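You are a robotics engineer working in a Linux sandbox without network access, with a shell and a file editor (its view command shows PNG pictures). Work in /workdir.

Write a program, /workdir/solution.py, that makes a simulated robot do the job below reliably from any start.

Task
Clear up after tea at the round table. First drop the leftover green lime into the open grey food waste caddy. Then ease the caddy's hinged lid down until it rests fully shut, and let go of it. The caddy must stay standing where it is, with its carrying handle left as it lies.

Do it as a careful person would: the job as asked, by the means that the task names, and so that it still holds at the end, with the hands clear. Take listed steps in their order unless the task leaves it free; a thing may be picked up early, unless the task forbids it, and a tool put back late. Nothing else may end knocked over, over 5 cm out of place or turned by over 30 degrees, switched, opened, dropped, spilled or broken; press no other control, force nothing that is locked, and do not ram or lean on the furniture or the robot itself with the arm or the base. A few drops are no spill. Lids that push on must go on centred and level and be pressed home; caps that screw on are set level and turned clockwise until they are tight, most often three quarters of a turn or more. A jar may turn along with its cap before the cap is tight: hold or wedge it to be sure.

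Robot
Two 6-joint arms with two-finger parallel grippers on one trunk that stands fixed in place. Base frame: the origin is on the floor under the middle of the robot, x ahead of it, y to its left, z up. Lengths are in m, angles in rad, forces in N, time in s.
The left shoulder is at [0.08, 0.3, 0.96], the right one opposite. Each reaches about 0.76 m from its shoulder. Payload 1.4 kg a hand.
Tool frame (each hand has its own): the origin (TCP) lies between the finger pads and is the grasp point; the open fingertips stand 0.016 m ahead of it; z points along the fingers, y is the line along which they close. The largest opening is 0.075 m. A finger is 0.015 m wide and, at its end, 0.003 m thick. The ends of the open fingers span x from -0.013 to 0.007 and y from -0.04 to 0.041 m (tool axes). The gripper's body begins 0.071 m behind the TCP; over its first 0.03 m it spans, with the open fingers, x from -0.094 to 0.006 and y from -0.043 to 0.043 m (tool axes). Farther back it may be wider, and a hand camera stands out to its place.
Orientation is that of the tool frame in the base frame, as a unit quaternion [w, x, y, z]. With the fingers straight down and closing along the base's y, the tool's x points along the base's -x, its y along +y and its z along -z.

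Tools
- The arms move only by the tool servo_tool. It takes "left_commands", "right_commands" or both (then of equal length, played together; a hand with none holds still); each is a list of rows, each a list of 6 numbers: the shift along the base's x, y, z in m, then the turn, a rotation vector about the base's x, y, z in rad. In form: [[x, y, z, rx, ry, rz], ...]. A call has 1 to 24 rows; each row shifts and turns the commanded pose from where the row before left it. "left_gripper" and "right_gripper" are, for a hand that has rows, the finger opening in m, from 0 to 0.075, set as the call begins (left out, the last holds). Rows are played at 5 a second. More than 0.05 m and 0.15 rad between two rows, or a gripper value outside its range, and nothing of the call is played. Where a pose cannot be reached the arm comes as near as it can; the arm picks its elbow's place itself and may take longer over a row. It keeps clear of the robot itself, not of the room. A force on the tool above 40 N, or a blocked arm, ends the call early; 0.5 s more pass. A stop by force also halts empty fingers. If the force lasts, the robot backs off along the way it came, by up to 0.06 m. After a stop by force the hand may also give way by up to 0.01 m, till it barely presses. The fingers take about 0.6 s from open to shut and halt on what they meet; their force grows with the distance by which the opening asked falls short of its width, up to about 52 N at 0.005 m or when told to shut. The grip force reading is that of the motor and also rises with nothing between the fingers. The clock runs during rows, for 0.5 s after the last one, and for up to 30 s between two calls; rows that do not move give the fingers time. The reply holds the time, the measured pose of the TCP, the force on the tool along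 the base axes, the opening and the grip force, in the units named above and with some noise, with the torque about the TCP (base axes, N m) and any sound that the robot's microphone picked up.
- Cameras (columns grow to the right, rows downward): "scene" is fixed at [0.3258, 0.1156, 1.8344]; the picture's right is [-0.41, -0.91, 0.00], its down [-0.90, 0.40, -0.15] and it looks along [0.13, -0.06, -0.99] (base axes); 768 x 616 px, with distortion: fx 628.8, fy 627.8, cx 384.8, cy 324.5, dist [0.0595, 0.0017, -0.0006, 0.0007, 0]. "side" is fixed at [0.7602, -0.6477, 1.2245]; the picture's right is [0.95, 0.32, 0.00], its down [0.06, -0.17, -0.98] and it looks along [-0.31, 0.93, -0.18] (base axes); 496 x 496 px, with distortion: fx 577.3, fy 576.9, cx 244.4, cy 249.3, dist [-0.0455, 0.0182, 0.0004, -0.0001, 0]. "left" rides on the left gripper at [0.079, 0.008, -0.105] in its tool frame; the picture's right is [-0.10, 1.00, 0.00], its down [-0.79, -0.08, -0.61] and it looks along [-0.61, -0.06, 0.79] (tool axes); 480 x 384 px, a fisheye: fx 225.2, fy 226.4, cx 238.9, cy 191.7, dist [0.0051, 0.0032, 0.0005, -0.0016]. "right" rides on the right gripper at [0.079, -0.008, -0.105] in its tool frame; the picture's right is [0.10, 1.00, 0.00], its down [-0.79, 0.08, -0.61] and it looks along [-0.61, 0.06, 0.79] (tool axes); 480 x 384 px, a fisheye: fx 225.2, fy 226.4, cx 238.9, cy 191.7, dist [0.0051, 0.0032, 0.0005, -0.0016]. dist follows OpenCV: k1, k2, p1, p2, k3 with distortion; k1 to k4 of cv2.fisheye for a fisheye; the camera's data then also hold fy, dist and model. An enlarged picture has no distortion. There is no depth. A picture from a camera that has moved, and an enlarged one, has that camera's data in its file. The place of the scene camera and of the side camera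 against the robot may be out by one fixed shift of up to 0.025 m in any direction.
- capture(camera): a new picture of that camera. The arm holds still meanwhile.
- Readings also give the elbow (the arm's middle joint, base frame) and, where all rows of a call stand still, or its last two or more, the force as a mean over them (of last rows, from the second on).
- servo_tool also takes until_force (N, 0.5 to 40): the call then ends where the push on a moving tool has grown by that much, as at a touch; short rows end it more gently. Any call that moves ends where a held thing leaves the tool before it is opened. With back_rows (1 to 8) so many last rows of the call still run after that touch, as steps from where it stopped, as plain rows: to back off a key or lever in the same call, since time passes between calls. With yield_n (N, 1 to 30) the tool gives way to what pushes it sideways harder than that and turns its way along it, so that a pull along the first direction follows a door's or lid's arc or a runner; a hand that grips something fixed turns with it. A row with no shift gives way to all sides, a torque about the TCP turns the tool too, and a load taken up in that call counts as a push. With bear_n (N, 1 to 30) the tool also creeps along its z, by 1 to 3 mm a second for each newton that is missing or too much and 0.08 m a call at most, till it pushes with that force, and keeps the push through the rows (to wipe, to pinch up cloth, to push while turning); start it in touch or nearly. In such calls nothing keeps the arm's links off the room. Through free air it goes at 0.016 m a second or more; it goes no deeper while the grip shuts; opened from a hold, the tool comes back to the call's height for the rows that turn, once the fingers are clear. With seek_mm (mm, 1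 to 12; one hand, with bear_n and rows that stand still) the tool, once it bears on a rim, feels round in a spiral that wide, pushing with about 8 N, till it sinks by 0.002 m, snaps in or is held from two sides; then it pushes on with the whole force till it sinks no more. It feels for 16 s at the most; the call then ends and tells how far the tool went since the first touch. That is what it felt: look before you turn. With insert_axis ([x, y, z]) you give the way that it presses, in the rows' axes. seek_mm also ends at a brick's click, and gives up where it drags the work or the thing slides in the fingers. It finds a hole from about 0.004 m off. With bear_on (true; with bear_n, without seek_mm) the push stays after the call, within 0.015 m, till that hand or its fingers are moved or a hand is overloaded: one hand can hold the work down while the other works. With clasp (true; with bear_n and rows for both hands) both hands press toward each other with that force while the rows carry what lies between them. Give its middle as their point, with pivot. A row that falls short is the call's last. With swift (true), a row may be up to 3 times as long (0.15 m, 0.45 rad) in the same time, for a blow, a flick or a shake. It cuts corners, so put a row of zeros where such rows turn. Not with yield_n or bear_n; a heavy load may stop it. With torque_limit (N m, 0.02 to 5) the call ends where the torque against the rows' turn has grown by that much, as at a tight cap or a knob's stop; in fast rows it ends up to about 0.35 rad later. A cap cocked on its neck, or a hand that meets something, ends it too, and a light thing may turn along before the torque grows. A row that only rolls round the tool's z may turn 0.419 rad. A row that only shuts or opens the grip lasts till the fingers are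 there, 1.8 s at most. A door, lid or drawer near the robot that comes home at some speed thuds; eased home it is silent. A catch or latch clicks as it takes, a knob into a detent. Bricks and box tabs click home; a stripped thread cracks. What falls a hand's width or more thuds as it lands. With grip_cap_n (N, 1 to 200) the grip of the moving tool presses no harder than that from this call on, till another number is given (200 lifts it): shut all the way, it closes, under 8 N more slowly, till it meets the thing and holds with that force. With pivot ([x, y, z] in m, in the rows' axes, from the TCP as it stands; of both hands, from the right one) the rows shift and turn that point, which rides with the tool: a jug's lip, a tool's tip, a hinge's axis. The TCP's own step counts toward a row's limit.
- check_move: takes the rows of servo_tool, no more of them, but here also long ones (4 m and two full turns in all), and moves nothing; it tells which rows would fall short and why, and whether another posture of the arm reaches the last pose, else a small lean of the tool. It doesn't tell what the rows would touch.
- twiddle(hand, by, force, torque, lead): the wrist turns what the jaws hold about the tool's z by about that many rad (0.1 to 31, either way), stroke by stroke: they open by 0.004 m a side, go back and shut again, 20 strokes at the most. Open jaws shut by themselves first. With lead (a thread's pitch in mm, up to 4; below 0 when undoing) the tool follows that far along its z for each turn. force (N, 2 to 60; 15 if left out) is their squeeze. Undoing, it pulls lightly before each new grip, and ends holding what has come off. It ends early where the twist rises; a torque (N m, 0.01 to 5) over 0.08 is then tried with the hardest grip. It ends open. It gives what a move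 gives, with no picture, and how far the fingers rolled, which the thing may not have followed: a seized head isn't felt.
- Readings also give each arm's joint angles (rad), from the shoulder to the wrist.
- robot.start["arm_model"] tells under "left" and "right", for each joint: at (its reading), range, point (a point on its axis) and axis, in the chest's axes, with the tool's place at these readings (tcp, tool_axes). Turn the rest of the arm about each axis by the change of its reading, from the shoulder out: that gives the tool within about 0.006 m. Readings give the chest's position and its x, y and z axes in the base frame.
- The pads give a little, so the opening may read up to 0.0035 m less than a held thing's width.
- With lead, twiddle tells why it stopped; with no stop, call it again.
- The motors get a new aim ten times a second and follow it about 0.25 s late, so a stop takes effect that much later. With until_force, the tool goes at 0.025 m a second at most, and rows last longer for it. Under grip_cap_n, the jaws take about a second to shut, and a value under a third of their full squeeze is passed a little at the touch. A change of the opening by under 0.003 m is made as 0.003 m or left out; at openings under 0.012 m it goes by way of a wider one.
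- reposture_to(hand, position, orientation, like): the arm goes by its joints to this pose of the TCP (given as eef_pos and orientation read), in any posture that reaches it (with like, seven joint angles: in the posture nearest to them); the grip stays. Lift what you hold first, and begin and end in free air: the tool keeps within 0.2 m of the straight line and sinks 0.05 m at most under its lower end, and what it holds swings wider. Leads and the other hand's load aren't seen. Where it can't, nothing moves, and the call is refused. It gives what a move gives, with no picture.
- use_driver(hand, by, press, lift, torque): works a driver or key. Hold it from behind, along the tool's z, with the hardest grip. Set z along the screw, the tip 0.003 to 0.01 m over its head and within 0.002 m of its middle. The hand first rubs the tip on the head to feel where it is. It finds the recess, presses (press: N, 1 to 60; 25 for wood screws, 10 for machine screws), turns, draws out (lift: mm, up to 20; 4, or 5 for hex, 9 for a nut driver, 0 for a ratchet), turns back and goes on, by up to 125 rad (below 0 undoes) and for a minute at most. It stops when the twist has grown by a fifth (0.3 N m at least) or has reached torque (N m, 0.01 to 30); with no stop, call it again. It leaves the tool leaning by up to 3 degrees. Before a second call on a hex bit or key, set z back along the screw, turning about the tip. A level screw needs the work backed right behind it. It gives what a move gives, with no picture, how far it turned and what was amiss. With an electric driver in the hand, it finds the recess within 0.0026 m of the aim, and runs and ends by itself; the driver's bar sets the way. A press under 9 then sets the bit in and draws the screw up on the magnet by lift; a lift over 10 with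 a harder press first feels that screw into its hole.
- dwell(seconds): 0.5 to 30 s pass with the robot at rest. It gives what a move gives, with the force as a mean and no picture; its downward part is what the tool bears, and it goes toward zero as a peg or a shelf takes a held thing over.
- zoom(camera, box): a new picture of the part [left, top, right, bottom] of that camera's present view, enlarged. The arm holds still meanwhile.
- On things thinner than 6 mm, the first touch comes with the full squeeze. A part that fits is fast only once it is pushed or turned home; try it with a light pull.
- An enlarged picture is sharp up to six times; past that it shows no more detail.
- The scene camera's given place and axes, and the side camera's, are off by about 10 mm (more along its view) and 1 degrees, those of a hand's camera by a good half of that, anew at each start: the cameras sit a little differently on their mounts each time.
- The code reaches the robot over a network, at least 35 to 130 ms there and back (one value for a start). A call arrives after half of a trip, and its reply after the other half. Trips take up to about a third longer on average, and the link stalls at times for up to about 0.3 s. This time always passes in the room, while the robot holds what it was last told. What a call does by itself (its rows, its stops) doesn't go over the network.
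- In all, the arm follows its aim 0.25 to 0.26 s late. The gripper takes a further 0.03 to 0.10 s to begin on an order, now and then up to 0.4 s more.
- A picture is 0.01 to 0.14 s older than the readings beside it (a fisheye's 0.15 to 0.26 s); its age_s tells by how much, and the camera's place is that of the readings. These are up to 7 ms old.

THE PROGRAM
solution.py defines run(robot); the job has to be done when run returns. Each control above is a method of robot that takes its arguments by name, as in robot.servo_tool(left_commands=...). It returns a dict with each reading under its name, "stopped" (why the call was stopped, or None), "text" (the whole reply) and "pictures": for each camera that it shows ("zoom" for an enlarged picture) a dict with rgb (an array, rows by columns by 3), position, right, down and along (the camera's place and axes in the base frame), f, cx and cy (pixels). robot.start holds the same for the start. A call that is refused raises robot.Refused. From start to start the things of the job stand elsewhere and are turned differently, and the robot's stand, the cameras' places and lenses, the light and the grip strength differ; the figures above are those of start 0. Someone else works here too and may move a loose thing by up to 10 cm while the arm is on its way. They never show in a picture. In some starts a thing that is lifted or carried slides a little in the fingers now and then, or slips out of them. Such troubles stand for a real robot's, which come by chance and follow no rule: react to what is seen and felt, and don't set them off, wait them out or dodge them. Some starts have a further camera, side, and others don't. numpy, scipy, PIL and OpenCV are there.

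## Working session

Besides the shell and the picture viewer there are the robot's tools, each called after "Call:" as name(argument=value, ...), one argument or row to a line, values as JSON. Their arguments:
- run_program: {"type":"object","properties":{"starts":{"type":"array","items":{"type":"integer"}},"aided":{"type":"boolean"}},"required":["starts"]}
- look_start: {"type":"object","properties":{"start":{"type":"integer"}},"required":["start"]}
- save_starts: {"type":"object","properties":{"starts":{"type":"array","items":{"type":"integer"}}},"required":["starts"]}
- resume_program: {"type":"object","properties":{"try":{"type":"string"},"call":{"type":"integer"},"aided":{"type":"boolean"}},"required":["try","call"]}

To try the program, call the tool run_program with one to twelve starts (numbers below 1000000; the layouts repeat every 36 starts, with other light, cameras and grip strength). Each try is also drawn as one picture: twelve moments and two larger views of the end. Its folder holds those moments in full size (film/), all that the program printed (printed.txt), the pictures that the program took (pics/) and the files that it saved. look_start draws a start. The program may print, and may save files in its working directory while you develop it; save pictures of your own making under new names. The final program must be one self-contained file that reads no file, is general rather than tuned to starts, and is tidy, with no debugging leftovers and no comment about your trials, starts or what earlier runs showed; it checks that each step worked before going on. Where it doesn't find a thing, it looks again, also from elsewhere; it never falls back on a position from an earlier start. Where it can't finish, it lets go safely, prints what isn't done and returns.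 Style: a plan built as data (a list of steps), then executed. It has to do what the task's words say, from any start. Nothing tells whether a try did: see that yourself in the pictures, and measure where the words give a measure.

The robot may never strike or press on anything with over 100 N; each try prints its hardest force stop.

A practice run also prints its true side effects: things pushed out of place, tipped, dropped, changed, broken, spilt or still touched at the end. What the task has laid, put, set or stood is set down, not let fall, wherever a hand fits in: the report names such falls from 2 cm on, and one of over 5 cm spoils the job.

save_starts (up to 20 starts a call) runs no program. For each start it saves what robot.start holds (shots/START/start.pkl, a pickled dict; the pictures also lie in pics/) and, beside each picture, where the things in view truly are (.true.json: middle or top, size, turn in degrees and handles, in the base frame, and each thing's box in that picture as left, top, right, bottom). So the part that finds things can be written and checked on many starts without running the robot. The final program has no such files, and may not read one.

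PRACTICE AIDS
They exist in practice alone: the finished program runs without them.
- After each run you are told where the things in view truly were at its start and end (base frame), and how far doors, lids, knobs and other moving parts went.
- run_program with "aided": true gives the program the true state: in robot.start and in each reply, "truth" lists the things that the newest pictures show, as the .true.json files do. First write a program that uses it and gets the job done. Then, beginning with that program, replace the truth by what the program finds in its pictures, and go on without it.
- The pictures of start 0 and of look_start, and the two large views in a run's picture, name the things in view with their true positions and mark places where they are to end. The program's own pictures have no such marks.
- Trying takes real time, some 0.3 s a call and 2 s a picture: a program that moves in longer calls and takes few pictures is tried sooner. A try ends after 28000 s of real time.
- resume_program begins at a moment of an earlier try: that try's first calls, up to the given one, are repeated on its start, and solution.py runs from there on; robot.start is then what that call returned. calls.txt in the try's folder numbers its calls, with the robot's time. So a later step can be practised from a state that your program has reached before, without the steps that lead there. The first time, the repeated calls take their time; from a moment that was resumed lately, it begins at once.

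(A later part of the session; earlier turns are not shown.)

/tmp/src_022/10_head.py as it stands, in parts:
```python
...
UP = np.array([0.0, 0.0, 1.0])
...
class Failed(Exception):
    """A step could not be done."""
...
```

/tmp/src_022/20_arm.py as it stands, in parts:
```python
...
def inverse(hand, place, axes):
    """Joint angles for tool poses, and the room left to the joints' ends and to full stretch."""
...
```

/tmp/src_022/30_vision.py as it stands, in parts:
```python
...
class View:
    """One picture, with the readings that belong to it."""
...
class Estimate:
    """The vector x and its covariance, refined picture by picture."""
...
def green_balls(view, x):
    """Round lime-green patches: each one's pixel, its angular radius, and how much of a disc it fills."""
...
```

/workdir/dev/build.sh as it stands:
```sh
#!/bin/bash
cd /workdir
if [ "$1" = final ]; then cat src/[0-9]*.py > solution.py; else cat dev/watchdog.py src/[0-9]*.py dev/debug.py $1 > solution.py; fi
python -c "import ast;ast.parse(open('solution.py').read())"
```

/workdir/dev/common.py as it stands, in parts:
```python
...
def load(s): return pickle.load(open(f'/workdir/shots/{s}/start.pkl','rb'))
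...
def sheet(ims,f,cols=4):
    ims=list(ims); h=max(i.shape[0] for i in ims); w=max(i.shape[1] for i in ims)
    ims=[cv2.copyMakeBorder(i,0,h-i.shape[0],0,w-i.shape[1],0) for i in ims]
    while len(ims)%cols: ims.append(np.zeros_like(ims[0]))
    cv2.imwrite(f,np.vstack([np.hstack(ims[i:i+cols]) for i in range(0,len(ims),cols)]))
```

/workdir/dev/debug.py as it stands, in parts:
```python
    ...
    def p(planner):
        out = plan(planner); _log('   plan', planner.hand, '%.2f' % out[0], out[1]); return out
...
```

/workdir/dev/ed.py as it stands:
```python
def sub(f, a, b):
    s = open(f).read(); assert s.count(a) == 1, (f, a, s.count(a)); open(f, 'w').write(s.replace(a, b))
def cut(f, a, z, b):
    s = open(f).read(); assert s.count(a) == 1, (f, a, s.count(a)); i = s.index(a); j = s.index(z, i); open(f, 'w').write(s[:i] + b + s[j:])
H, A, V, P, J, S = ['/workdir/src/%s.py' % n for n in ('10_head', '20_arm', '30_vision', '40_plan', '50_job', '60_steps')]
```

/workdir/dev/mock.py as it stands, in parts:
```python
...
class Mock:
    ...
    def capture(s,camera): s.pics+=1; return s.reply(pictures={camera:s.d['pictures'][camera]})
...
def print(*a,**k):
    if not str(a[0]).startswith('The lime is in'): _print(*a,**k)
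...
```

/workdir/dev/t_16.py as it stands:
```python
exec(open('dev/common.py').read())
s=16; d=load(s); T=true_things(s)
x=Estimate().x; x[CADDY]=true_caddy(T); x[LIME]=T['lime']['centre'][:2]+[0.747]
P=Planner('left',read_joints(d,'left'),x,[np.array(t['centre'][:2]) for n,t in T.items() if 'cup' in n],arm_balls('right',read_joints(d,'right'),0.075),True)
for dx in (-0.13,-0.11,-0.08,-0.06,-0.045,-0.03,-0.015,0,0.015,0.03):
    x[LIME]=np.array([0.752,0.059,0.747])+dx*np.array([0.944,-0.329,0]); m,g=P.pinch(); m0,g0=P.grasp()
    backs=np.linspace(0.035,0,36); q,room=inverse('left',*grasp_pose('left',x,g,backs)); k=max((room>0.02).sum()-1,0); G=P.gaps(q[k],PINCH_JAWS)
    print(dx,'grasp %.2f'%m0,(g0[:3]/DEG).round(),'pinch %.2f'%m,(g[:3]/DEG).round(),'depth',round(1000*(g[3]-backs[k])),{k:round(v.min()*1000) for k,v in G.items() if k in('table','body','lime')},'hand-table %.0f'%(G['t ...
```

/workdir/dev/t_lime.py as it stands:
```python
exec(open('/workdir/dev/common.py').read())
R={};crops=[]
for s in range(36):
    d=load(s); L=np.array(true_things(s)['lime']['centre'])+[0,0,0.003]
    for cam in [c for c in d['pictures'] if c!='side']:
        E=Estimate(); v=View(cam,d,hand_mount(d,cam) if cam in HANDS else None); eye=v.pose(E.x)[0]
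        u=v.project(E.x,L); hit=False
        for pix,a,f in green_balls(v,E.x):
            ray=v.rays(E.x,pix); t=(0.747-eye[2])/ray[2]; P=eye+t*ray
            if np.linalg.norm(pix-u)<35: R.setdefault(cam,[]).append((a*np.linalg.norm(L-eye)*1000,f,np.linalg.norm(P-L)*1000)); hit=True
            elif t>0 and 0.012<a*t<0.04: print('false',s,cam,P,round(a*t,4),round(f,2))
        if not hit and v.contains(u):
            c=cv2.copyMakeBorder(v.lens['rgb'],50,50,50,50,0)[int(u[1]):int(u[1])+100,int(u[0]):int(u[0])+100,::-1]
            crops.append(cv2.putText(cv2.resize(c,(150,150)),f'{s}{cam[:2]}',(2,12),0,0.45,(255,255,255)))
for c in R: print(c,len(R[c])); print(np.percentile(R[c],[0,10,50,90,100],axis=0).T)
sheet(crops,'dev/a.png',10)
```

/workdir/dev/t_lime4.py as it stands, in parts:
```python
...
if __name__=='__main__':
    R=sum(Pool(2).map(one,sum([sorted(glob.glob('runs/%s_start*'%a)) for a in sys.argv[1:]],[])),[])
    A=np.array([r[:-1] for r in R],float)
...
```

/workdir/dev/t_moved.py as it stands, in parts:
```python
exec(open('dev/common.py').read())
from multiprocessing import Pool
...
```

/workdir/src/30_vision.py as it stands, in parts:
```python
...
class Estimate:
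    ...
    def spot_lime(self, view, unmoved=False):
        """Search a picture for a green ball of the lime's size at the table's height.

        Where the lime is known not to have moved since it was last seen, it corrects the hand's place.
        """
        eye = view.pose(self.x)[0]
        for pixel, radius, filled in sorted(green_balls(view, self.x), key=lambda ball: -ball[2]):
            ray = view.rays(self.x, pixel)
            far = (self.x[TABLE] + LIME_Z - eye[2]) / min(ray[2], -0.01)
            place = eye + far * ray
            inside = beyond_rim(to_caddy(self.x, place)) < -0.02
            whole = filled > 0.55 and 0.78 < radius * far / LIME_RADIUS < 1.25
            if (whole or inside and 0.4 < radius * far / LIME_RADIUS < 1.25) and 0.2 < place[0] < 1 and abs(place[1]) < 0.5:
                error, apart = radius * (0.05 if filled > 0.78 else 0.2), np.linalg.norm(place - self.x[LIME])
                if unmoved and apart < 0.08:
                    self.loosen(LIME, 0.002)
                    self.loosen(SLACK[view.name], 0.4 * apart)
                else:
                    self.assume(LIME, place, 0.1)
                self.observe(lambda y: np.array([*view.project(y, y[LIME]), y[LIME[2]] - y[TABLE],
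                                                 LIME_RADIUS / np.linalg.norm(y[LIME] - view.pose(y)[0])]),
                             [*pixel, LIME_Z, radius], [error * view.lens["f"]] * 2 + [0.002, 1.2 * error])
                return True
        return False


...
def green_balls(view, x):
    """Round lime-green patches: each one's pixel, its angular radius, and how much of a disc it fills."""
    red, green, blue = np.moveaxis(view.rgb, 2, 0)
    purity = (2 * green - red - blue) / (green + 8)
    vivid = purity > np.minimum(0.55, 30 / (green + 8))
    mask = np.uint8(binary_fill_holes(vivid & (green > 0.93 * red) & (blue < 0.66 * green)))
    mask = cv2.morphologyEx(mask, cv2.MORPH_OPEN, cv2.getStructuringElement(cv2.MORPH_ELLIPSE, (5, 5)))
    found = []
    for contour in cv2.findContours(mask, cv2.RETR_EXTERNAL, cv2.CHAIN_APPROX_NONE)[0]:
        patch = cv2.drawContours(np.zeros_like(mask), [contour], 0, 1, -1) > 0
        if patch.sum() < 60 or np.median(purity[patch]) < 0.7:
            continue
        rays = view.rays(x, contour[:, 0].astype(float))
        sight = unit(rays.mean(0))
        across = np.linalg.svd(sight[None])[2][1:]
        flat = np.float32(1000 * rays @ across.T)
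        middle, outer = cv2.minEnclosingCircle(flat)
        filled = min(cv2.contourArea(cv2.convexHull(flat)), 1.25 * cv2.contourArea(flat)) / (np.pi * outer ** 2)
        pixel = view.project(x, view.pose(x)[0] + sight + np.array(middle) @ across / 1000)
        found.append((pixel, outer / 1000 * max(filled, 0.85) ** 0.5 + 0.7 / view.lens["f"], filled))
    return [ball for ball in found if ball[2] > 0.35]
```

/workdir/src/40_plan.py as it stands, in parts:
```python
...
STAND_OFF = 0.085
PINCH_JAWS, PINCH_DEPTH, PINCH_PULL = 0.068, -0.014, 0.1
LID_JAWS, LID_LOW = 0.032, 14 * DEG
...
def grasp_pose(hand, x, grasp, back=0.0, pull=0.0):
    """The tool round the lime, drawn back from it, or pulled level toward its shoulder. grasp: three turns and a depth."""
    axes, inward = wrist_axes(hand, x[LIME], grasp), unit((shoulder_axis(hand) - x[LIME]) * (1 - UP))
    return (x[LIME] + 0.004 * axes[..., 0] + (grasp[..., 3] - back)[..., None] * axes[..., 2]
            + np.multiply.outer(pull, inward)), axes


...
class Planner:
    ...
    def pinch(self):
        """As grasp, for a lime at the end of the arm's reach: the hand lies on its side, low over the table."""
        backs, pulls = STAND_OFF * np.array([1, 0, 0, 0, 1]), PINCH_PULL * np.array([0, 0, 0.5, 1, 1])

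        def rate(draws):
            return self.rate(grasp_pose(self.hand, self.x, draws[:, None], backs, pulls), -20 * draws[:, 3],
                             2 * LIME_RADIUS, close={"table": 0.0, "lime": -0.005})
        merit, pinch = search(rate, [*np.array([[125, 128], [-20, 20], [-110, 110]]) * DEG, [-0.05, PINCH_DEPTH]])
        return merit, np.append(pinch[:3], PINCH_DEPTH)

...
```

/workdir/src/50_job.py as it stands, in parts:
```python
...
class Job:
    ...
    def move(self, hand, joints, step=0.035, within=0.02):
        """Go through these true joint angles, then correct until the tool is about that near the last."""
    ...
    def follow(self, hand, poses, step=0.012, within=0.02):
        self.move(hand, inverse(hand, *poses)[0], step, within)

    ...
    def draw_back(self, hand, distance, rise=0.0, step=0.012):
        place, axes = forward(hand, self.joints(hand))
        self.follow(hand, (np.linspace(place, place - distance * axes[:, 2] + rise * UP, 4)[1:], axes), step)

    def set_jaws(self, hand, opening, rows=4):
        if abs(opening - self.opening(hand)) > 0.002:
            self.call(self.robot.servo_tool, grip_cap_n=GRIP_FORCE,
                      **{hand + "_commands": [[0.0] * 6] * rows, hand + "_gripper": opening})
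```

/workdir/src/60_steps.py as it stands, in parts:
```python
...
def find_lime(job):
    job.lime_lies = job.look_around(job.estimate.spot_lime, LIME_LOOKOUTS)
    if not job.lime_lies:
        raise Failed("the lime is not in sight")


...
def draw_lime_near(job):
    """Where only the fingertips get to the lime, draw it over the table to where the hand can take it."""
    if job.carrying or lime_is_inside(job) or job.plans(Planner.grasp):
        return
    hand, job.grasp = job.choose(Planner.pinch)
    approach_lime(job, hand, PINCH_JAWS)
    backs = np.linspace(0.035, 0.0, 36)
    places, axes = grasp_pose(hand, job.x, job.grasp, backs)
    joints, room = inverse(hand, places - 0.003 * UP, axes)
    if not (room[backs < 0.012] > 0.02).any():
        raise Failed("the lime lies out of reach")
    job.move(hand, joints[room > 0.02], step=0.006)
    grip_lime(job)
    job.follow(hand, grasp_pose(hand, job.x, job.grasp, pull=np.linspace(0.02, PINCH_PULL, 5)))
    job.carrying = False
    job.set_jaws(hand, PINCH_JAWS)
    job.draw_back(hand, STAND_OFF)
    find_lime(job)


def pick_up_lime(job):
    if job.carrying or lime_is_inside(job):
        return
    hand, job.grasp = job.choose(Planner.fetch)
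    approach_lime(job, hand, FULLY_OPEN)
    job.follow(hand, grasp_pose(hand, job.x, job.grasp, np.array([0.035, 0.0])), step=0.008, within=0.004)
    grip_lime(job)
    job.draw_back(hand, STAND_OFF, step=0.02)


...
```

View /workdir/runs/023_start52/film.png

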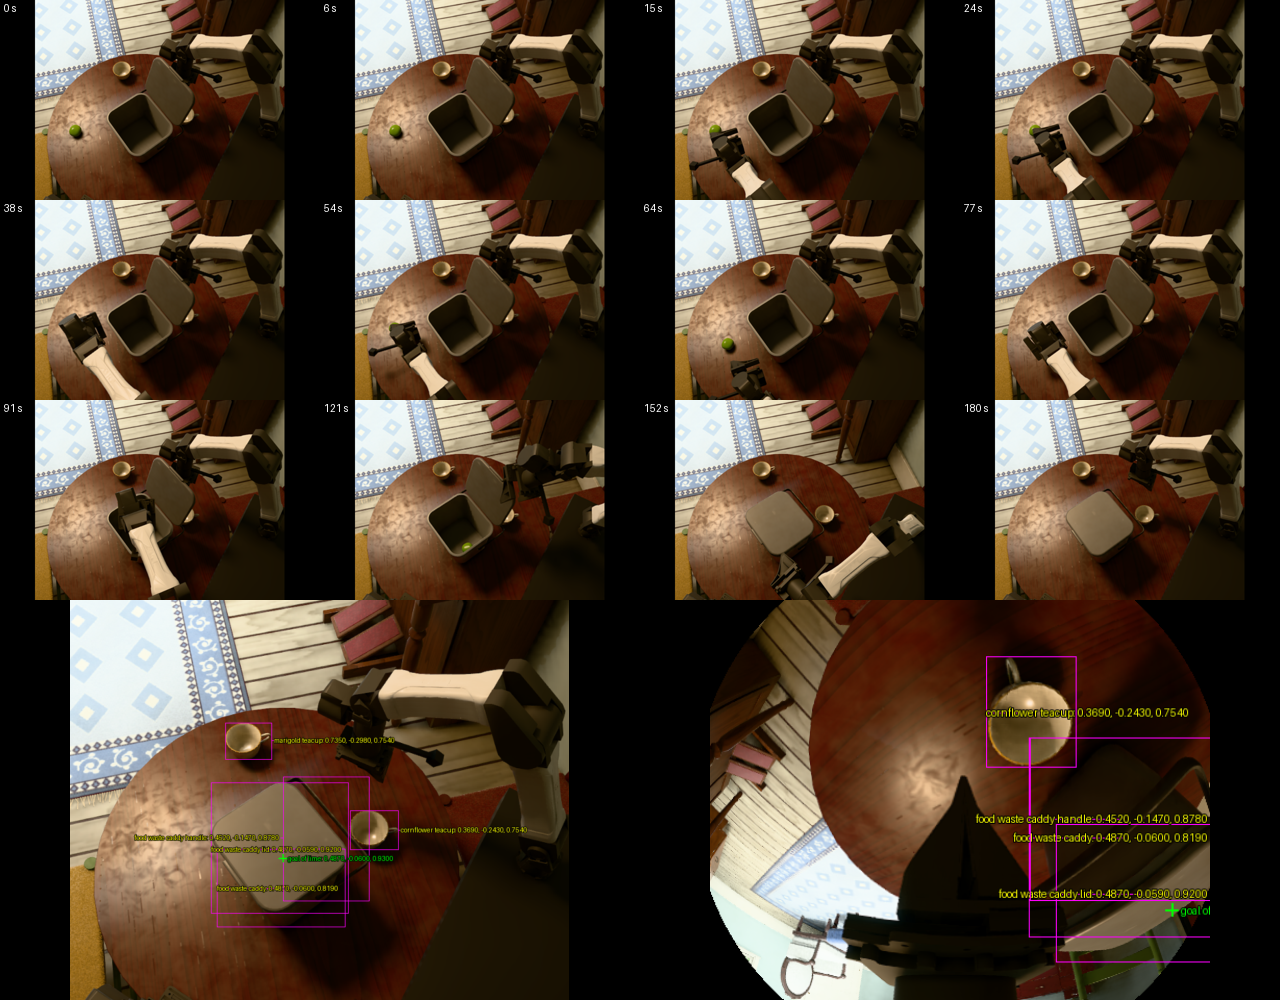

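```bash
cd /workdir; sed -n 18,30p runs/023_start88/calls.txt | cut -c1-150; ls shots/16/pics runs/023_start88/pics runs/023_start16/pics| head -70 | tr '\n' ' '; cp solution.py /tmp/solution_023.py; cat > solution.py <<'EOF'
def run(robot):
    robot.capture(camera="left")
    for cam in ("side", "scene"):
        try:
            r = robot.capture(camera=cam); p = r["pictures"][cam]
            import numpy as np
            L = [t for t in r["truth"] if t["name"] == "lime"]
            d = np.array([0.755, 0.052, 0.755]) - p["position"]
            u = p["cx"] + p["f"] * (d @ p["right"]) / (d @ p["along"]); v = p["cy"] + p["f"] * (d @ p["down"]) / (d @ p["along"])
            robot.zoom(camera=cam, box=[int(max(u - 55, 0)), int(max(v - 50, 0)), int(u + 55), int(v + 45)])
        except Exception as e:
            print(cam, e)
EOF
```

```text
18 19.3 s dwell
19 19.4 s capture
20 19.6 s capture
21 22.3 s servo_tool
22 23.9 s servo_tool
23 25.5 s servo_tool
24 28.5 s servo_tool
25 31.4 s servo_tool
26 33.0 s servo_tool
27 35.6 s servo_tool
28 37.6 s servo_tool
29 37.7 s capture
30 38.4 s capture
runs/023_start16/pics: 000_left.json 000_left.png 000_right.json 000_right.png 000_scene.json 000_scene.png 000_side.json 000_side.png 002_left.json 002_left.png 004_right.json 004_right.png 005_scene.json 005_scene.png 006_scene.json 006_scene.png 007_scene.json 007_scene.png 008_scene.json 008_scene.png 009_scene.json 009_scene.png 010_scene.json 010_scene.png 015_left.json 015_left.png 016_scene.json 016_scene.png 017_scene.json 017_scene.png 020_left.json 020_left.png 021_scene.json 021_scene.png 030_scene.json 030_scene.png 035_left.json 035_left.png 036_scene.json 036_scene.png 037_scene.json 037_scene.png 040_left.json 040_left.png 041_scene.json 041_scene.png 049_scene.json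 049_scene.png 051_scene.json 051_scene.png 053_scene.json 053_scene.png 055_left.json 055_left.png 059_left.json 059_left.png 067_left.json 067_left.png 071_left.json 071_left.png 074_left.json 074_left.png 078_scene.json 078_scene.png 083_left.json 083_left.png 089_scene.json 089_scene.png  
```

```bash
cd /workdir; sed -n 18,30p runs/023_start16/calls.txt | cut -c1-100
```

```text
18 20.2 s dwell
19 20.3 s capture
20 20.5 s capture
21 23.3 s servo_tool
22 27.0 s servo_tool
23 29.8 s servo_tool
24 31.9 s servo_tool
25 34.5 s servo_tool
26 36.0 s servo_tool
27 36.2 s capture
28 40.9 s servo_tool
29 42.6 s servo_tool
30 43.7 s dwell
```

Call:
resume_program(
  try="runs/023_start16",
  call=22,
  aided=true,
)

```text
start 16: the program ran to its end; ended at 28 s after 5 calls; force stops 0; side effects: bowl lime is still touched; picture: runs/024_start16/film.png
truly, at the start (base frame, m): lime middle [0.752, 0.059, 0.744], turned -98.0 degrees; food waste caddy middle [0.489, -0.06, 0.819], turned 158.0 degrees; food waste caddy lid middle [0.439, -0.181, 1.004], turned to 108.0 degrees (shut 0.0, open 108.0); cornflower teacup middle [0.369, -0.243, 0.754], turned -149.0 degrees; food waste caddy handle middle [0.453, -0.147, 0.878], turned to -94.0 degrees (shut -94.0, open 94.0); marigold teacup middle [0.735, -0.298, 0.754], turned -133.0 degrees
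truly, at the end (base frame, m): lime middle [0.761, 0.051, 0.743], turned -84.0 degrees; food waste caddy middle [0.489, -0.06, 0.819], turned 158.0 degrees; food waste caddy lid middle [0.439, -0.181, 1.004], turned to 108.0 degrees (shut 0.0, open 108.0); cornflower teacup middle [0.369, -0.243, 0.754], turned -149.0 degrees; food waste caddy handle middle [0.453, -0.147, 0.878], turned to -94.0 degrees (shut -94.0, open 94.0); marigold teacup middle [0.735, -0.298, 0.754], turned -133.0 degrees
truly, parts that move: food waste caddy lid turns from 0 (shut) to 108 (open) degrees: 108 at the start, 108 to 108 on the way, 108 at the end; food waste caddy handle turns from -94 (shut) to 94 (open) degrees: -94 at the start, -94 to -94 on the way, -94 at the end
side 505 is not a number from 0 to 496
```

```bash
cd /workdir; ls runs/024_start16/pics; python - <<'EOF'
import cv2,glob,numpy as np
F=sorted(glob.glob('/workdir/runs/024_start16/pics/*.png')); 
def g(k): return [f for f in F if k in f][-1]
L=cv2.imread(g('left')); S=cv2.imread(g('side')); Z=cv2.imread(g('zoom'))
L=cv2.resize(L[140:384,120:380],None,fx=2.1,fy=2.1,interpolation=cv2.INTER_CUBIC); S=cv2.resize(S[300:496,300:496],(512,512),interpolation=cv2.INTER_CUBIC); Z=cv2.resize(Z,(590,512))
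cv2.imwrite('/workdir/dev/a.png',(255*(np.hstack([L[:512],S,Z])/255.)**0.7).astype('u1'))
EOF
```

```text
028_left.json
028_left.png
029_side.json
029_side.png
030_scene.json
030_scene.png
031_zoom.json
031_zoom.png
```

View /workdir/dev/a.png

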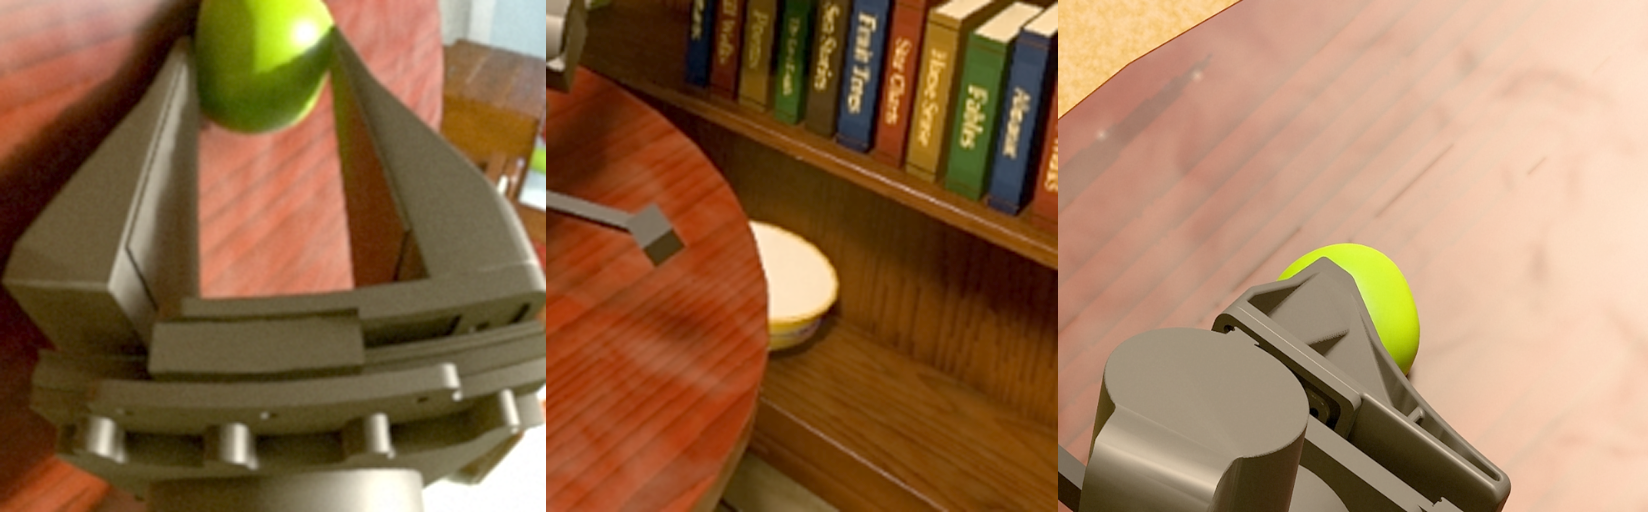

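```bash
cd /workdir; cp /tmp/solution_023.py solution.py; python - <<'EOF'
exec(open('dev/common.py').read())
base=load(0); ims=[]
import re
for s in (16,52,88):
  for f in sorted(glob.glob(f'runs/023_start{s}/pics/*left.png'))[2:]:
    lens=json.load(open(f[:-3]+'json')); lens={k:(np.array(v) if isinstance(v,list) else v) for k,v in lens.items()}; lens['rgb']=cv2.imread(f)[...,::-1]
    v=View('scene',{**base,'pictures':{'scene':lens}}); B=[b for b in green_balls(v,Estimate().x) if b[1]>0.09]
    if not B: continue
    c,r,fi=max(B,key=lambda b:b[2]); k=2.2; M=np.float32([[k,0,128-k*c[0]],[0,k,128-k*c[1]]])
    im=cv2.warpAffine((255*(lens['rgb'][...,::-1]/255.)**0.7).astype('u1'),M,(256,256)); cv2.circle(im,(128,128),int(r*lens['f']*k),(255,0,255),1)
    cv2.putText(im,'%d %s f%.2f'%(s,os.path.basename(f)[:3],fi),(2,12),0,0.45,(255,255,0)); ims.append(im)
sheet(ims,'dev/a.png',6)
EOF
```

```text
(no output)
```

View /workdir/dev/a.png

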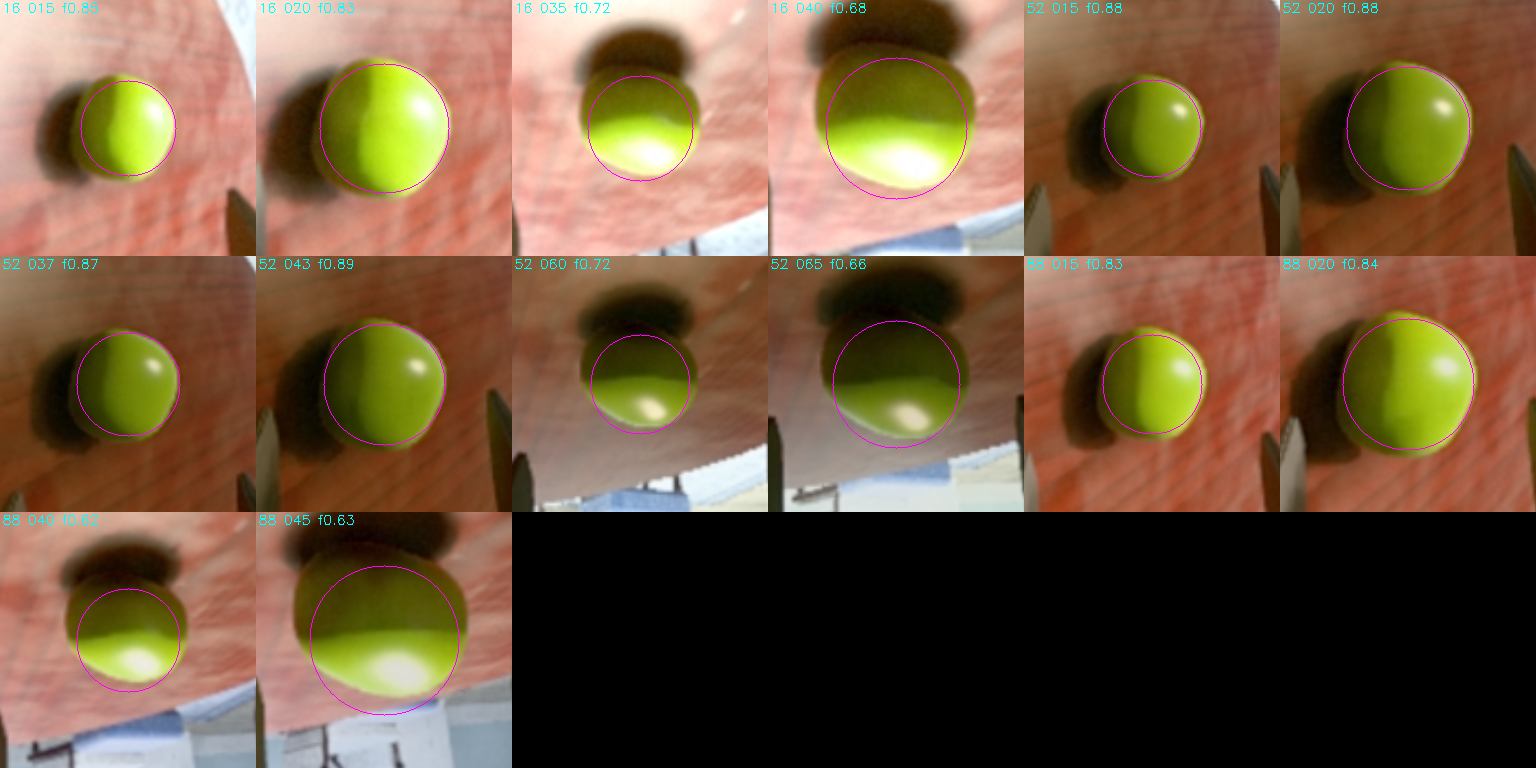

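```bash
cd /workdir; cat > dev/t_lime5.py <<'EOF'
exec(open('dev/common.py').read())
base=load(0); ims=[]; F=[]
for d in sum([sorted(glob.glob('runs/%s_start*'%a)) for a in sys.argv[1:]],[]):
  for f in sorted(glob.glob(d+'/pics/*left.png')+glob.glob(d+'/pics/*right.png')):
    if os.path.basename(f)[:3]<'010': continue
    lens=json.load(open(f[:-3]+'json')); lens={k:(np.array(v) if isinstance(v,list) else v) for k,v in lens.items()}; lens['rgb']=cv2.imread(f)[...,::-1]
    v=View('scene',{**base,'pictures':{'scene':lens}}); B=[b for b in green_balls(v,Estimate().x) if b[1]>0.09]
    if not B: continue
    c,r,fi=max(B,key=lambda b:b[2]); k=40/(r*lens['f']); M=np.float32([[k,0,64-k*c[0]],[0,k,64-k*c[1]]])
    im=cv2.warpAffine((255*(lens['rgb'][...,::-1]/255.)**0.6).astype('u1'),M,(128,128)); cv2.circle(im,(64,64),40,(255,0,255),1)
    cv2.putText(im,'%s %s f%.2f'%(d.split('start')[-1],os.path.basename(f)[:3],fi),(2,10),0,0.38,(255,255,0)); ims.append(im); F.append(fi)
print(len(F),np.percentile(F,[0,10,50,90])); sheet(ims[:84],'dev/a.png',12)
EOF
python - <<'EOF'
exec(open('dev/ed.py').read())
sub(V,'''    vivid = purity > np.minimum(0.55, 30 / (green + 8))
    mask = np.uint8(binary_fill_holes(vivid & (green > 0.93 * red) & (blue < 0.66 * green)))
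''','''    lit = (2 * green - red - blue > 30) & (green > 0.93 * red) & (blue < 0.66 * green)
    mask = np.uint8(binary_fill_holes(lit | (purity > 0.55)))
''')
EOF
timeout 300 python dev/t_lime5.py 023 022 021; timeout 250 python dev/t_lime.py 2>&1 | grep -v false
```

```text
96 [0.351 0.422 0.828 0.918]
scene 36
[[24.418 25.334 26.122 26.874 27.624]
 [ 0.744  0.868  0.901  0.921  0.934]
 [ 3.527  8.007 21.414 36.765 42.281]]
left 34
[[24.056 24.678 25.664 26.5   26.936]
 [ 0.831  0.862  0.893  0.925  0.935]
 [ 1.417  9.556 18.865 34.854 44.071]]
right 29
[[21.754 22.107 23.358 24.612 26.346]
 [ 0.595  0.702  0.804  0.859  0.896]
 [ 6.819  7.13  28.615 53.276 73.636]]
```

View /workdir/dev/a.png

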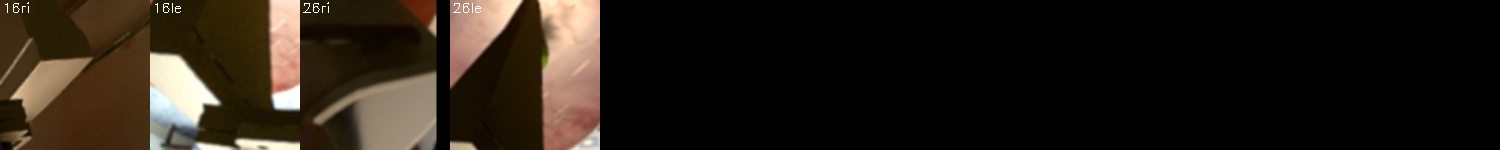

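```bash
cd /workdir; timeout 300 python dev/t_lime5.py 023 022 021
```

```text
96 [0.351 0.422 0.828 0.918]
```

View /workdir/dev/a.png

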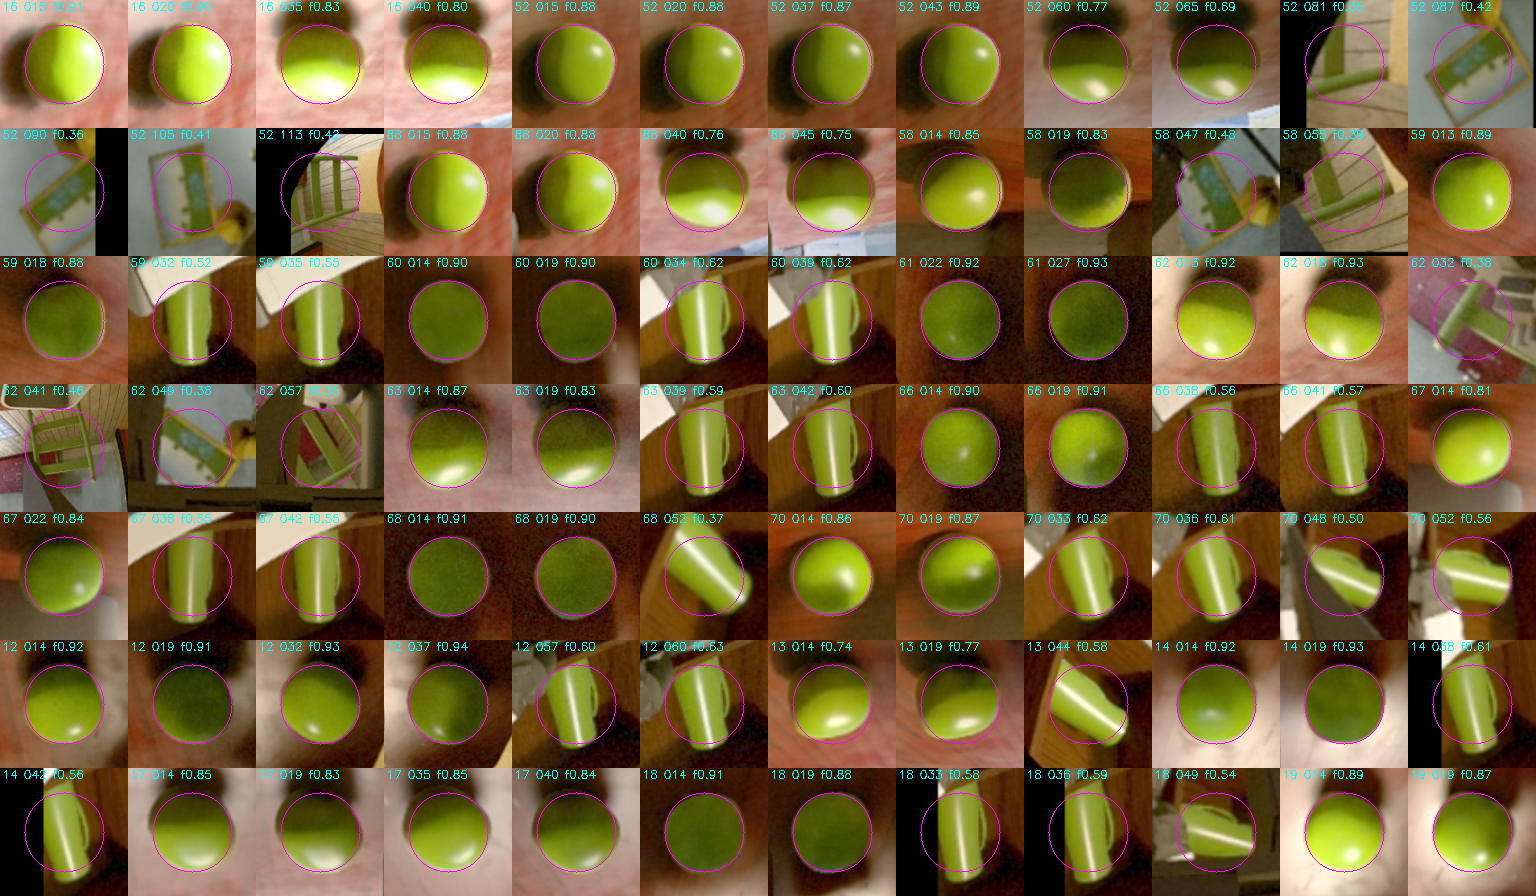

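```bash
cd /workdir; python - <<'EOF'
exec(open('dev/ed.py').read())
sub(V,''' + 0.7 / view.lens["f"], filled''',''', filled''')
sub(P,'PINCH_JAWS, PINCH_DEPTH, PINCH_PULL = 0.068, -0.014, 0.1','PINCH_JAWS, PINCH_DEPTH, PINCH_PULL = 0.064, -0.015, 0.11')
sub(P,'[[125, 128], [-20, 20], [-110, 110]]','[[127, 130], [-20, 20], [-110, 110]]')
cut(S,'    backs = np.linspace(0.035, 0.0, 36)','def pick_up_lime(job):','''    backs = np.linspace(0.035, 0.0, 36)
    places, axes = grasp_pose(hand, job.x, job.grasp, backs)
    joints, room = inverse(hand, places + 0.01 * UP, axes)
    last = np.count_nonzero(room > 0.04) - 1
    if last < 0 or backs[last] > 0.012:
        raise Failed("the lime lies out of reach")
    job.move(hand, joints[:last + 1], step=0.006, within=0.005)
    job.follow(hand, (places[last] - 0.012 * UP, axes), step=0.005, within=0.035)
    grip_lime(job)
    places, axes = grasp_pose(hand, job.x, job.grasp, pull=np.linspace(0.02, PINCH_PULL, 5))
    job.follow(hand, (places + 0.008 * UP, axes))
    job.carrying = False
    job.set_jaws(hand, PINCH_JAWS)
    job.draw_back(hand, STAND_OFF)
    find_lime(job)


''')
sub('dev/t_16.py','room>0.02','room>0.04'); sub('dev/t_16.py',"q,room=inverse('left',*grasp_pose('left',x,g,backs))","pl,ax=grasp_pose('left',x,g,backs); q,room=inverse('left',pl+0.01*UP,ax)")
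EOF
cat > dev/x_grip.py <<'EOF'

_gl = grip_lime
def grip_lime(job):
    _gl(job); job.robot.capture(camera=job.hand)
EOF
dev/build.sh dev/x_grip.py; timeout 300 python dev/mock.py 16; timeout 200 python dev/t_16.py;  timeout 250 python dev/t_lime.py 2>&1 | grep -v false
```

```text
16 t110 calls 43 pics 30 room 0.10 cpu 6 l0.6/0.89 L0.4/0.98 l0.4/0.82 l0.4/0.98 l0.4/1.13 rest3.1 l0.8/0.99 l0.4/1.01
-0.13 grasp 0.86 [147.  -3.  -4.] pinch 0.61 [130.  18. -37.] depth -15 {'table': 6, 'body': 85, 'lime': 3} hand-table 46
-0.11 grasp 0.84 [144.  10.  14.] pinch 0.61 [130.  17. -37.] depth -15 {'table': 6, 'body': 82, 'lime': 3} hand-table 46
-0.08 grasp 0.57 [137.  -5.  -5.] pinch 0.61 [130.  11. -40.] depth -15 {'table': 7, 'body': 66, 'lime': 4} hand-table 46
-0.06 grasp 0.29 [134.  -2.  -0.] pinch 0.61 [130.   8. -41.] depth -15 {'table': 8, 'body': 60, 'lime': 4} hand-table 46
-0.045 grasp 0.07 [131.   4.   5.] pinch 0.60 [128.   3. -48.] depth -15 {'table': 7, 'body': 42, 'lime': 3} hand-table 46
-0.03 grasp -inf [128.   0.   1.] pinch 0.60 [128.  15.  66.] depth -15 {'table': 5, 'body': 53, 'lime': 3} hand-table 45
-0.015 grasp -inf [125.   4.   2.] pinch 0.58 [127.  13. 100.] depth -15 {'table': 4, 'body': 53, 'lime': 1} hand-table 47
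0 grasp -inf [121.  -3.  -1.] pinch 0.28 [127.  10. 102.] depth -15 {'table': 4, 'body': 49, 'lime': 1} hand-table 42
0.015 grasp -inf [117.   3.   1.] pinch -0.08 [127.   8. 103.] depth -23 {'table': 9, 'body': 46, 'lime': 5} hand-table 45
0.03 grasp -inf [113.  -2.  -1.] pinch -0.56 [127.   7. 110.] depth -38 {'table': 19, 'body': 46, 'lime': 15} hand-table 47
scene 36
[[23.249 24.07  25.061 25.744 26.202]
 [ 0.744  0.868  0.901  0.921  0.934]
 [ 3.527  8.007 21.414 36.765 42.281]]
left 34
[[23.081 23.417 24.501 25.423 25.825]
 [ 0.831  0.862  0.893  0.925  0.935]
 [ 1.417  9.556 18.865 34.854 44.071]]
right 29
[[20.253 20.689 22.078 23.293 24.992]
 [ 0.595  0.702  0.804  0.859  0.896]
 [ 6.819  7.13  28.615 53.276 73.636]]
```

Call:
run_program(
  starts=[52,88,124,160],
  aided=true,
)

```text
start 52: the program ran to its end; ended at 154 s after 91 calls; force stops 0; side effects: none; picture: runs/025_start52/film.png
truly, at the start (base frame, m): lime middle [0.752, 0.059, 0.744], turned -98.0 degrees; food waste caddy middle [0.489, -0.06, 0.819], turned 158.0 degrees; food waste caddy lid middle [0.439, -0.181, 1.004], turned to 108.0 degrees (shut 0.0, open 108.0); cornflower teacup middle [0.369, -0.243, 0.754], turned -149.0 degrees; food waste caddy handle middle [0.453, -0.147, 0.878], turned to -94.0 degrees (shut -94.0, open 94.0); marigold teacup middle [0.735, -0.298, 0.754], turned -133.0 degrees
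truly, at the end (base frame, m): lime middle [0.429, -0.031, 0.751], turned -79.0 degrees; food waste caddy middle [0.486, -0.06, 0.819], turned 158.0 degrees; food waste caddy lid middle [0.486, -0.059, 0.92], turned to -0.0 degrees (shut 0.0, open 108.0); cornflower teacup middle [0.369, -0.243, 0.754], turned -149.0 degrees; food waste caddy handle middle [0.451, -0.147, 0.878], turned to -94.0 degrees (shut -94.0, open 94.0); marigold teacup middle [0.735, -0.298, 0.754], turned -133.0 degrees
truly, parts that move: food waste caddy lid turns from 0 (shut) to 108 (open) degrees: 108 at the start, -0 to 108 on the way, -0 at the end; food waste caddy handle turns from -94 (shut) to 94 (open) degrees: -94 at the start, -94 to -94 on the way, -94 at the end
Could not bring the lime within reach: the left arm did not get where it was sent.
The lime is in the caddy, and the lid is shut.

start 88: the program ran to its end; ended at 131 s after 84 calls; force stops 0; side effects: none; picture: runs/025_start88/film.png
truly, at the start (base frame, m): lime middle [0.752, 0.059, 0.744], turned -98.0 degrees; food waste caddy middle [0.489, -0.06, 0.819], turned 158.0 degrees; food waste caddy lid middle [0.439, -0.181, 1.004], turned to 108.0 degrees (shut 0.0, open 108.0); cornflower teacup middle [0.369, -0.243, 0.754], turned -149.0 degrees; food waste caddy handle middle [0.453, -0.147, 0.878], turned to -94.0 degrees (shut -94.0, open 94.0); marigold teacup middle [0.735, -0.298, 0.754], turned -133.0 degrees
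truly, at the end (base frame, m): lime middle [0.438, -0.079, 0.749], turned -108.0 degrees; food waste caddy middle [0.486, -0.06, 0.819], turned 158.0 degrees; food waste caddy lid middle [0.487, -0.059, 0.92], turned to -0.0 degrees (shut 0.0, open 108.0); cornflower teacup middle [0.369, -0.243, 0.754], turned -149.0 degrees; food waste caddy handle middle [0.451, -0.147, 0.878], turned to -94.0 degrees (shut -94.0, open 94.0); marigold teacup middle [0.735, -0.298, 0.754], turned -133.0 degrees
truly, parts that move: food waste caddy lid turns from 0 (shut) to 108 (open) degrees: 108 at the start, -0 to 108 on the way, -0 at the end; food waste caddy handle turns from -94 (shut) to 94 (open) degrees: -94 at the start, -94 to -94 on the way, -94 at the end
The lime is in the caddy, and the lid is shut.

start 124: the program ran to its end; ended at 136 s after 82 calls; force stops 0; side effects: none; picture: runs/025_start124/film.png
truly, at the start (base frame, m): lime middle [0.752, 0.059, 0.744], turned -98.0 degrees; food waste caddy middle [0.489, -0.06, 0.819], turned 158.0 degrees; food waste caddy lid middle [0.439, -0.181, 1.004], turned to 108.0 degrees (shut 0.0, open 108.0); cornflower teacup middle [0.369, -0.243, 0.754], turned -149.0 degrees; food waste caddy handle middle [0.453, -0.147, 0.878], turned to -94.0 degrees (shut -94.0, open 94.0); marigold teacup middle [0.735, -0.298, 0.754], turned -133.0 degrees
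truly, at the end (base frame, m): lime middle [0.411, -0.07, 0.751], turned 112.0 degrees; food waste caddy middle [0.487, -0.061, 0.819], turned 158.0 degrees; food waste caddy lid middle [0.488, -0.06, 0.92], turned to -0.0 degrees (shut 0.0, open 108.0); cornflower teacup middle [0.369, -0.243, 0.754], turned -149.0 degrees; food waste caddy handle middle [0.452, -0.147, 0.878], turned to -94.0 degrees (shut -94.0, open 94.0); marigold teacup middle [0.735, -0.298, 0.754], turned -133.0 degrees
truly, parts that move: food waste caddy lid turns from 0 (shut) to 108 (open) degrees: 108 at the start, -0 to 108 on the way, -0 at the end; food waste caddy handle turns from -94 (shut) to 94 (open) degrees: -94 at the start, -94 to -94 on the way, -94 at the end
The lime is in the caddy, and the lid is shut.

start 160: the program ran to its end; ended at 146 s after 86 calls; force stops 0; side effects: none; picture: runs/025_start160/film.png
truly, at the start (base frame, m): lime middle [0.752, 0.059, 0.744], turned -98.0 degrees; food waste caddy middle [0.489, -0.06, 0.819], turned 158.0 degrees; food waste caddy lid middle [0.439, -0.181, 1.004], turned to 108.0 degrees (shut 0.0, open 108.0); cornflower teacup middle [0.369, -0.243, 0.754], turned -149.0 degrees; food waste caddy handle middle [0.453, -0.147, 0.878], turned to -94.0 degrees (shut -94.0, open 94.0); marigold teacup middle [0.735, -0.298, 0.754], turned -133.0 degrees
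truly, at the end (base frame, m): lime middle [0.46, 0.005, 0.75], turned 126.0 degrees; food waste caddy middle [0.489, -0.059, 0.819], turned 157.0 degrees; food waste caddy lid middle [0.489, -0.058, 0.92], turned to -0.0 degrees (shut 0.0, open 108.0); cornflower teacup middle [0.369, -0.243, 0.754], turned -149.0 degrees; food waste caddy handle middle [0.453, -0.146, 0.878], turned to -94.0 degrees (shut -94.0, open 94.0); marigold teacup middle [0.735, -0.298, 0.754], turned -133.0 degrees
truly, parts that move: food waste caddy lid turns from 0 (shut) to 108 (open) degrees: 108 at the start, -0 to 108 on the way, -0 at the end; food waste caddy handle turns from -94 (shut) to 94 (open) degrees: -94 at the start, -94 to -94 on the way, -94 at the end
The lime is in the caddy, and the lid is shut.
```

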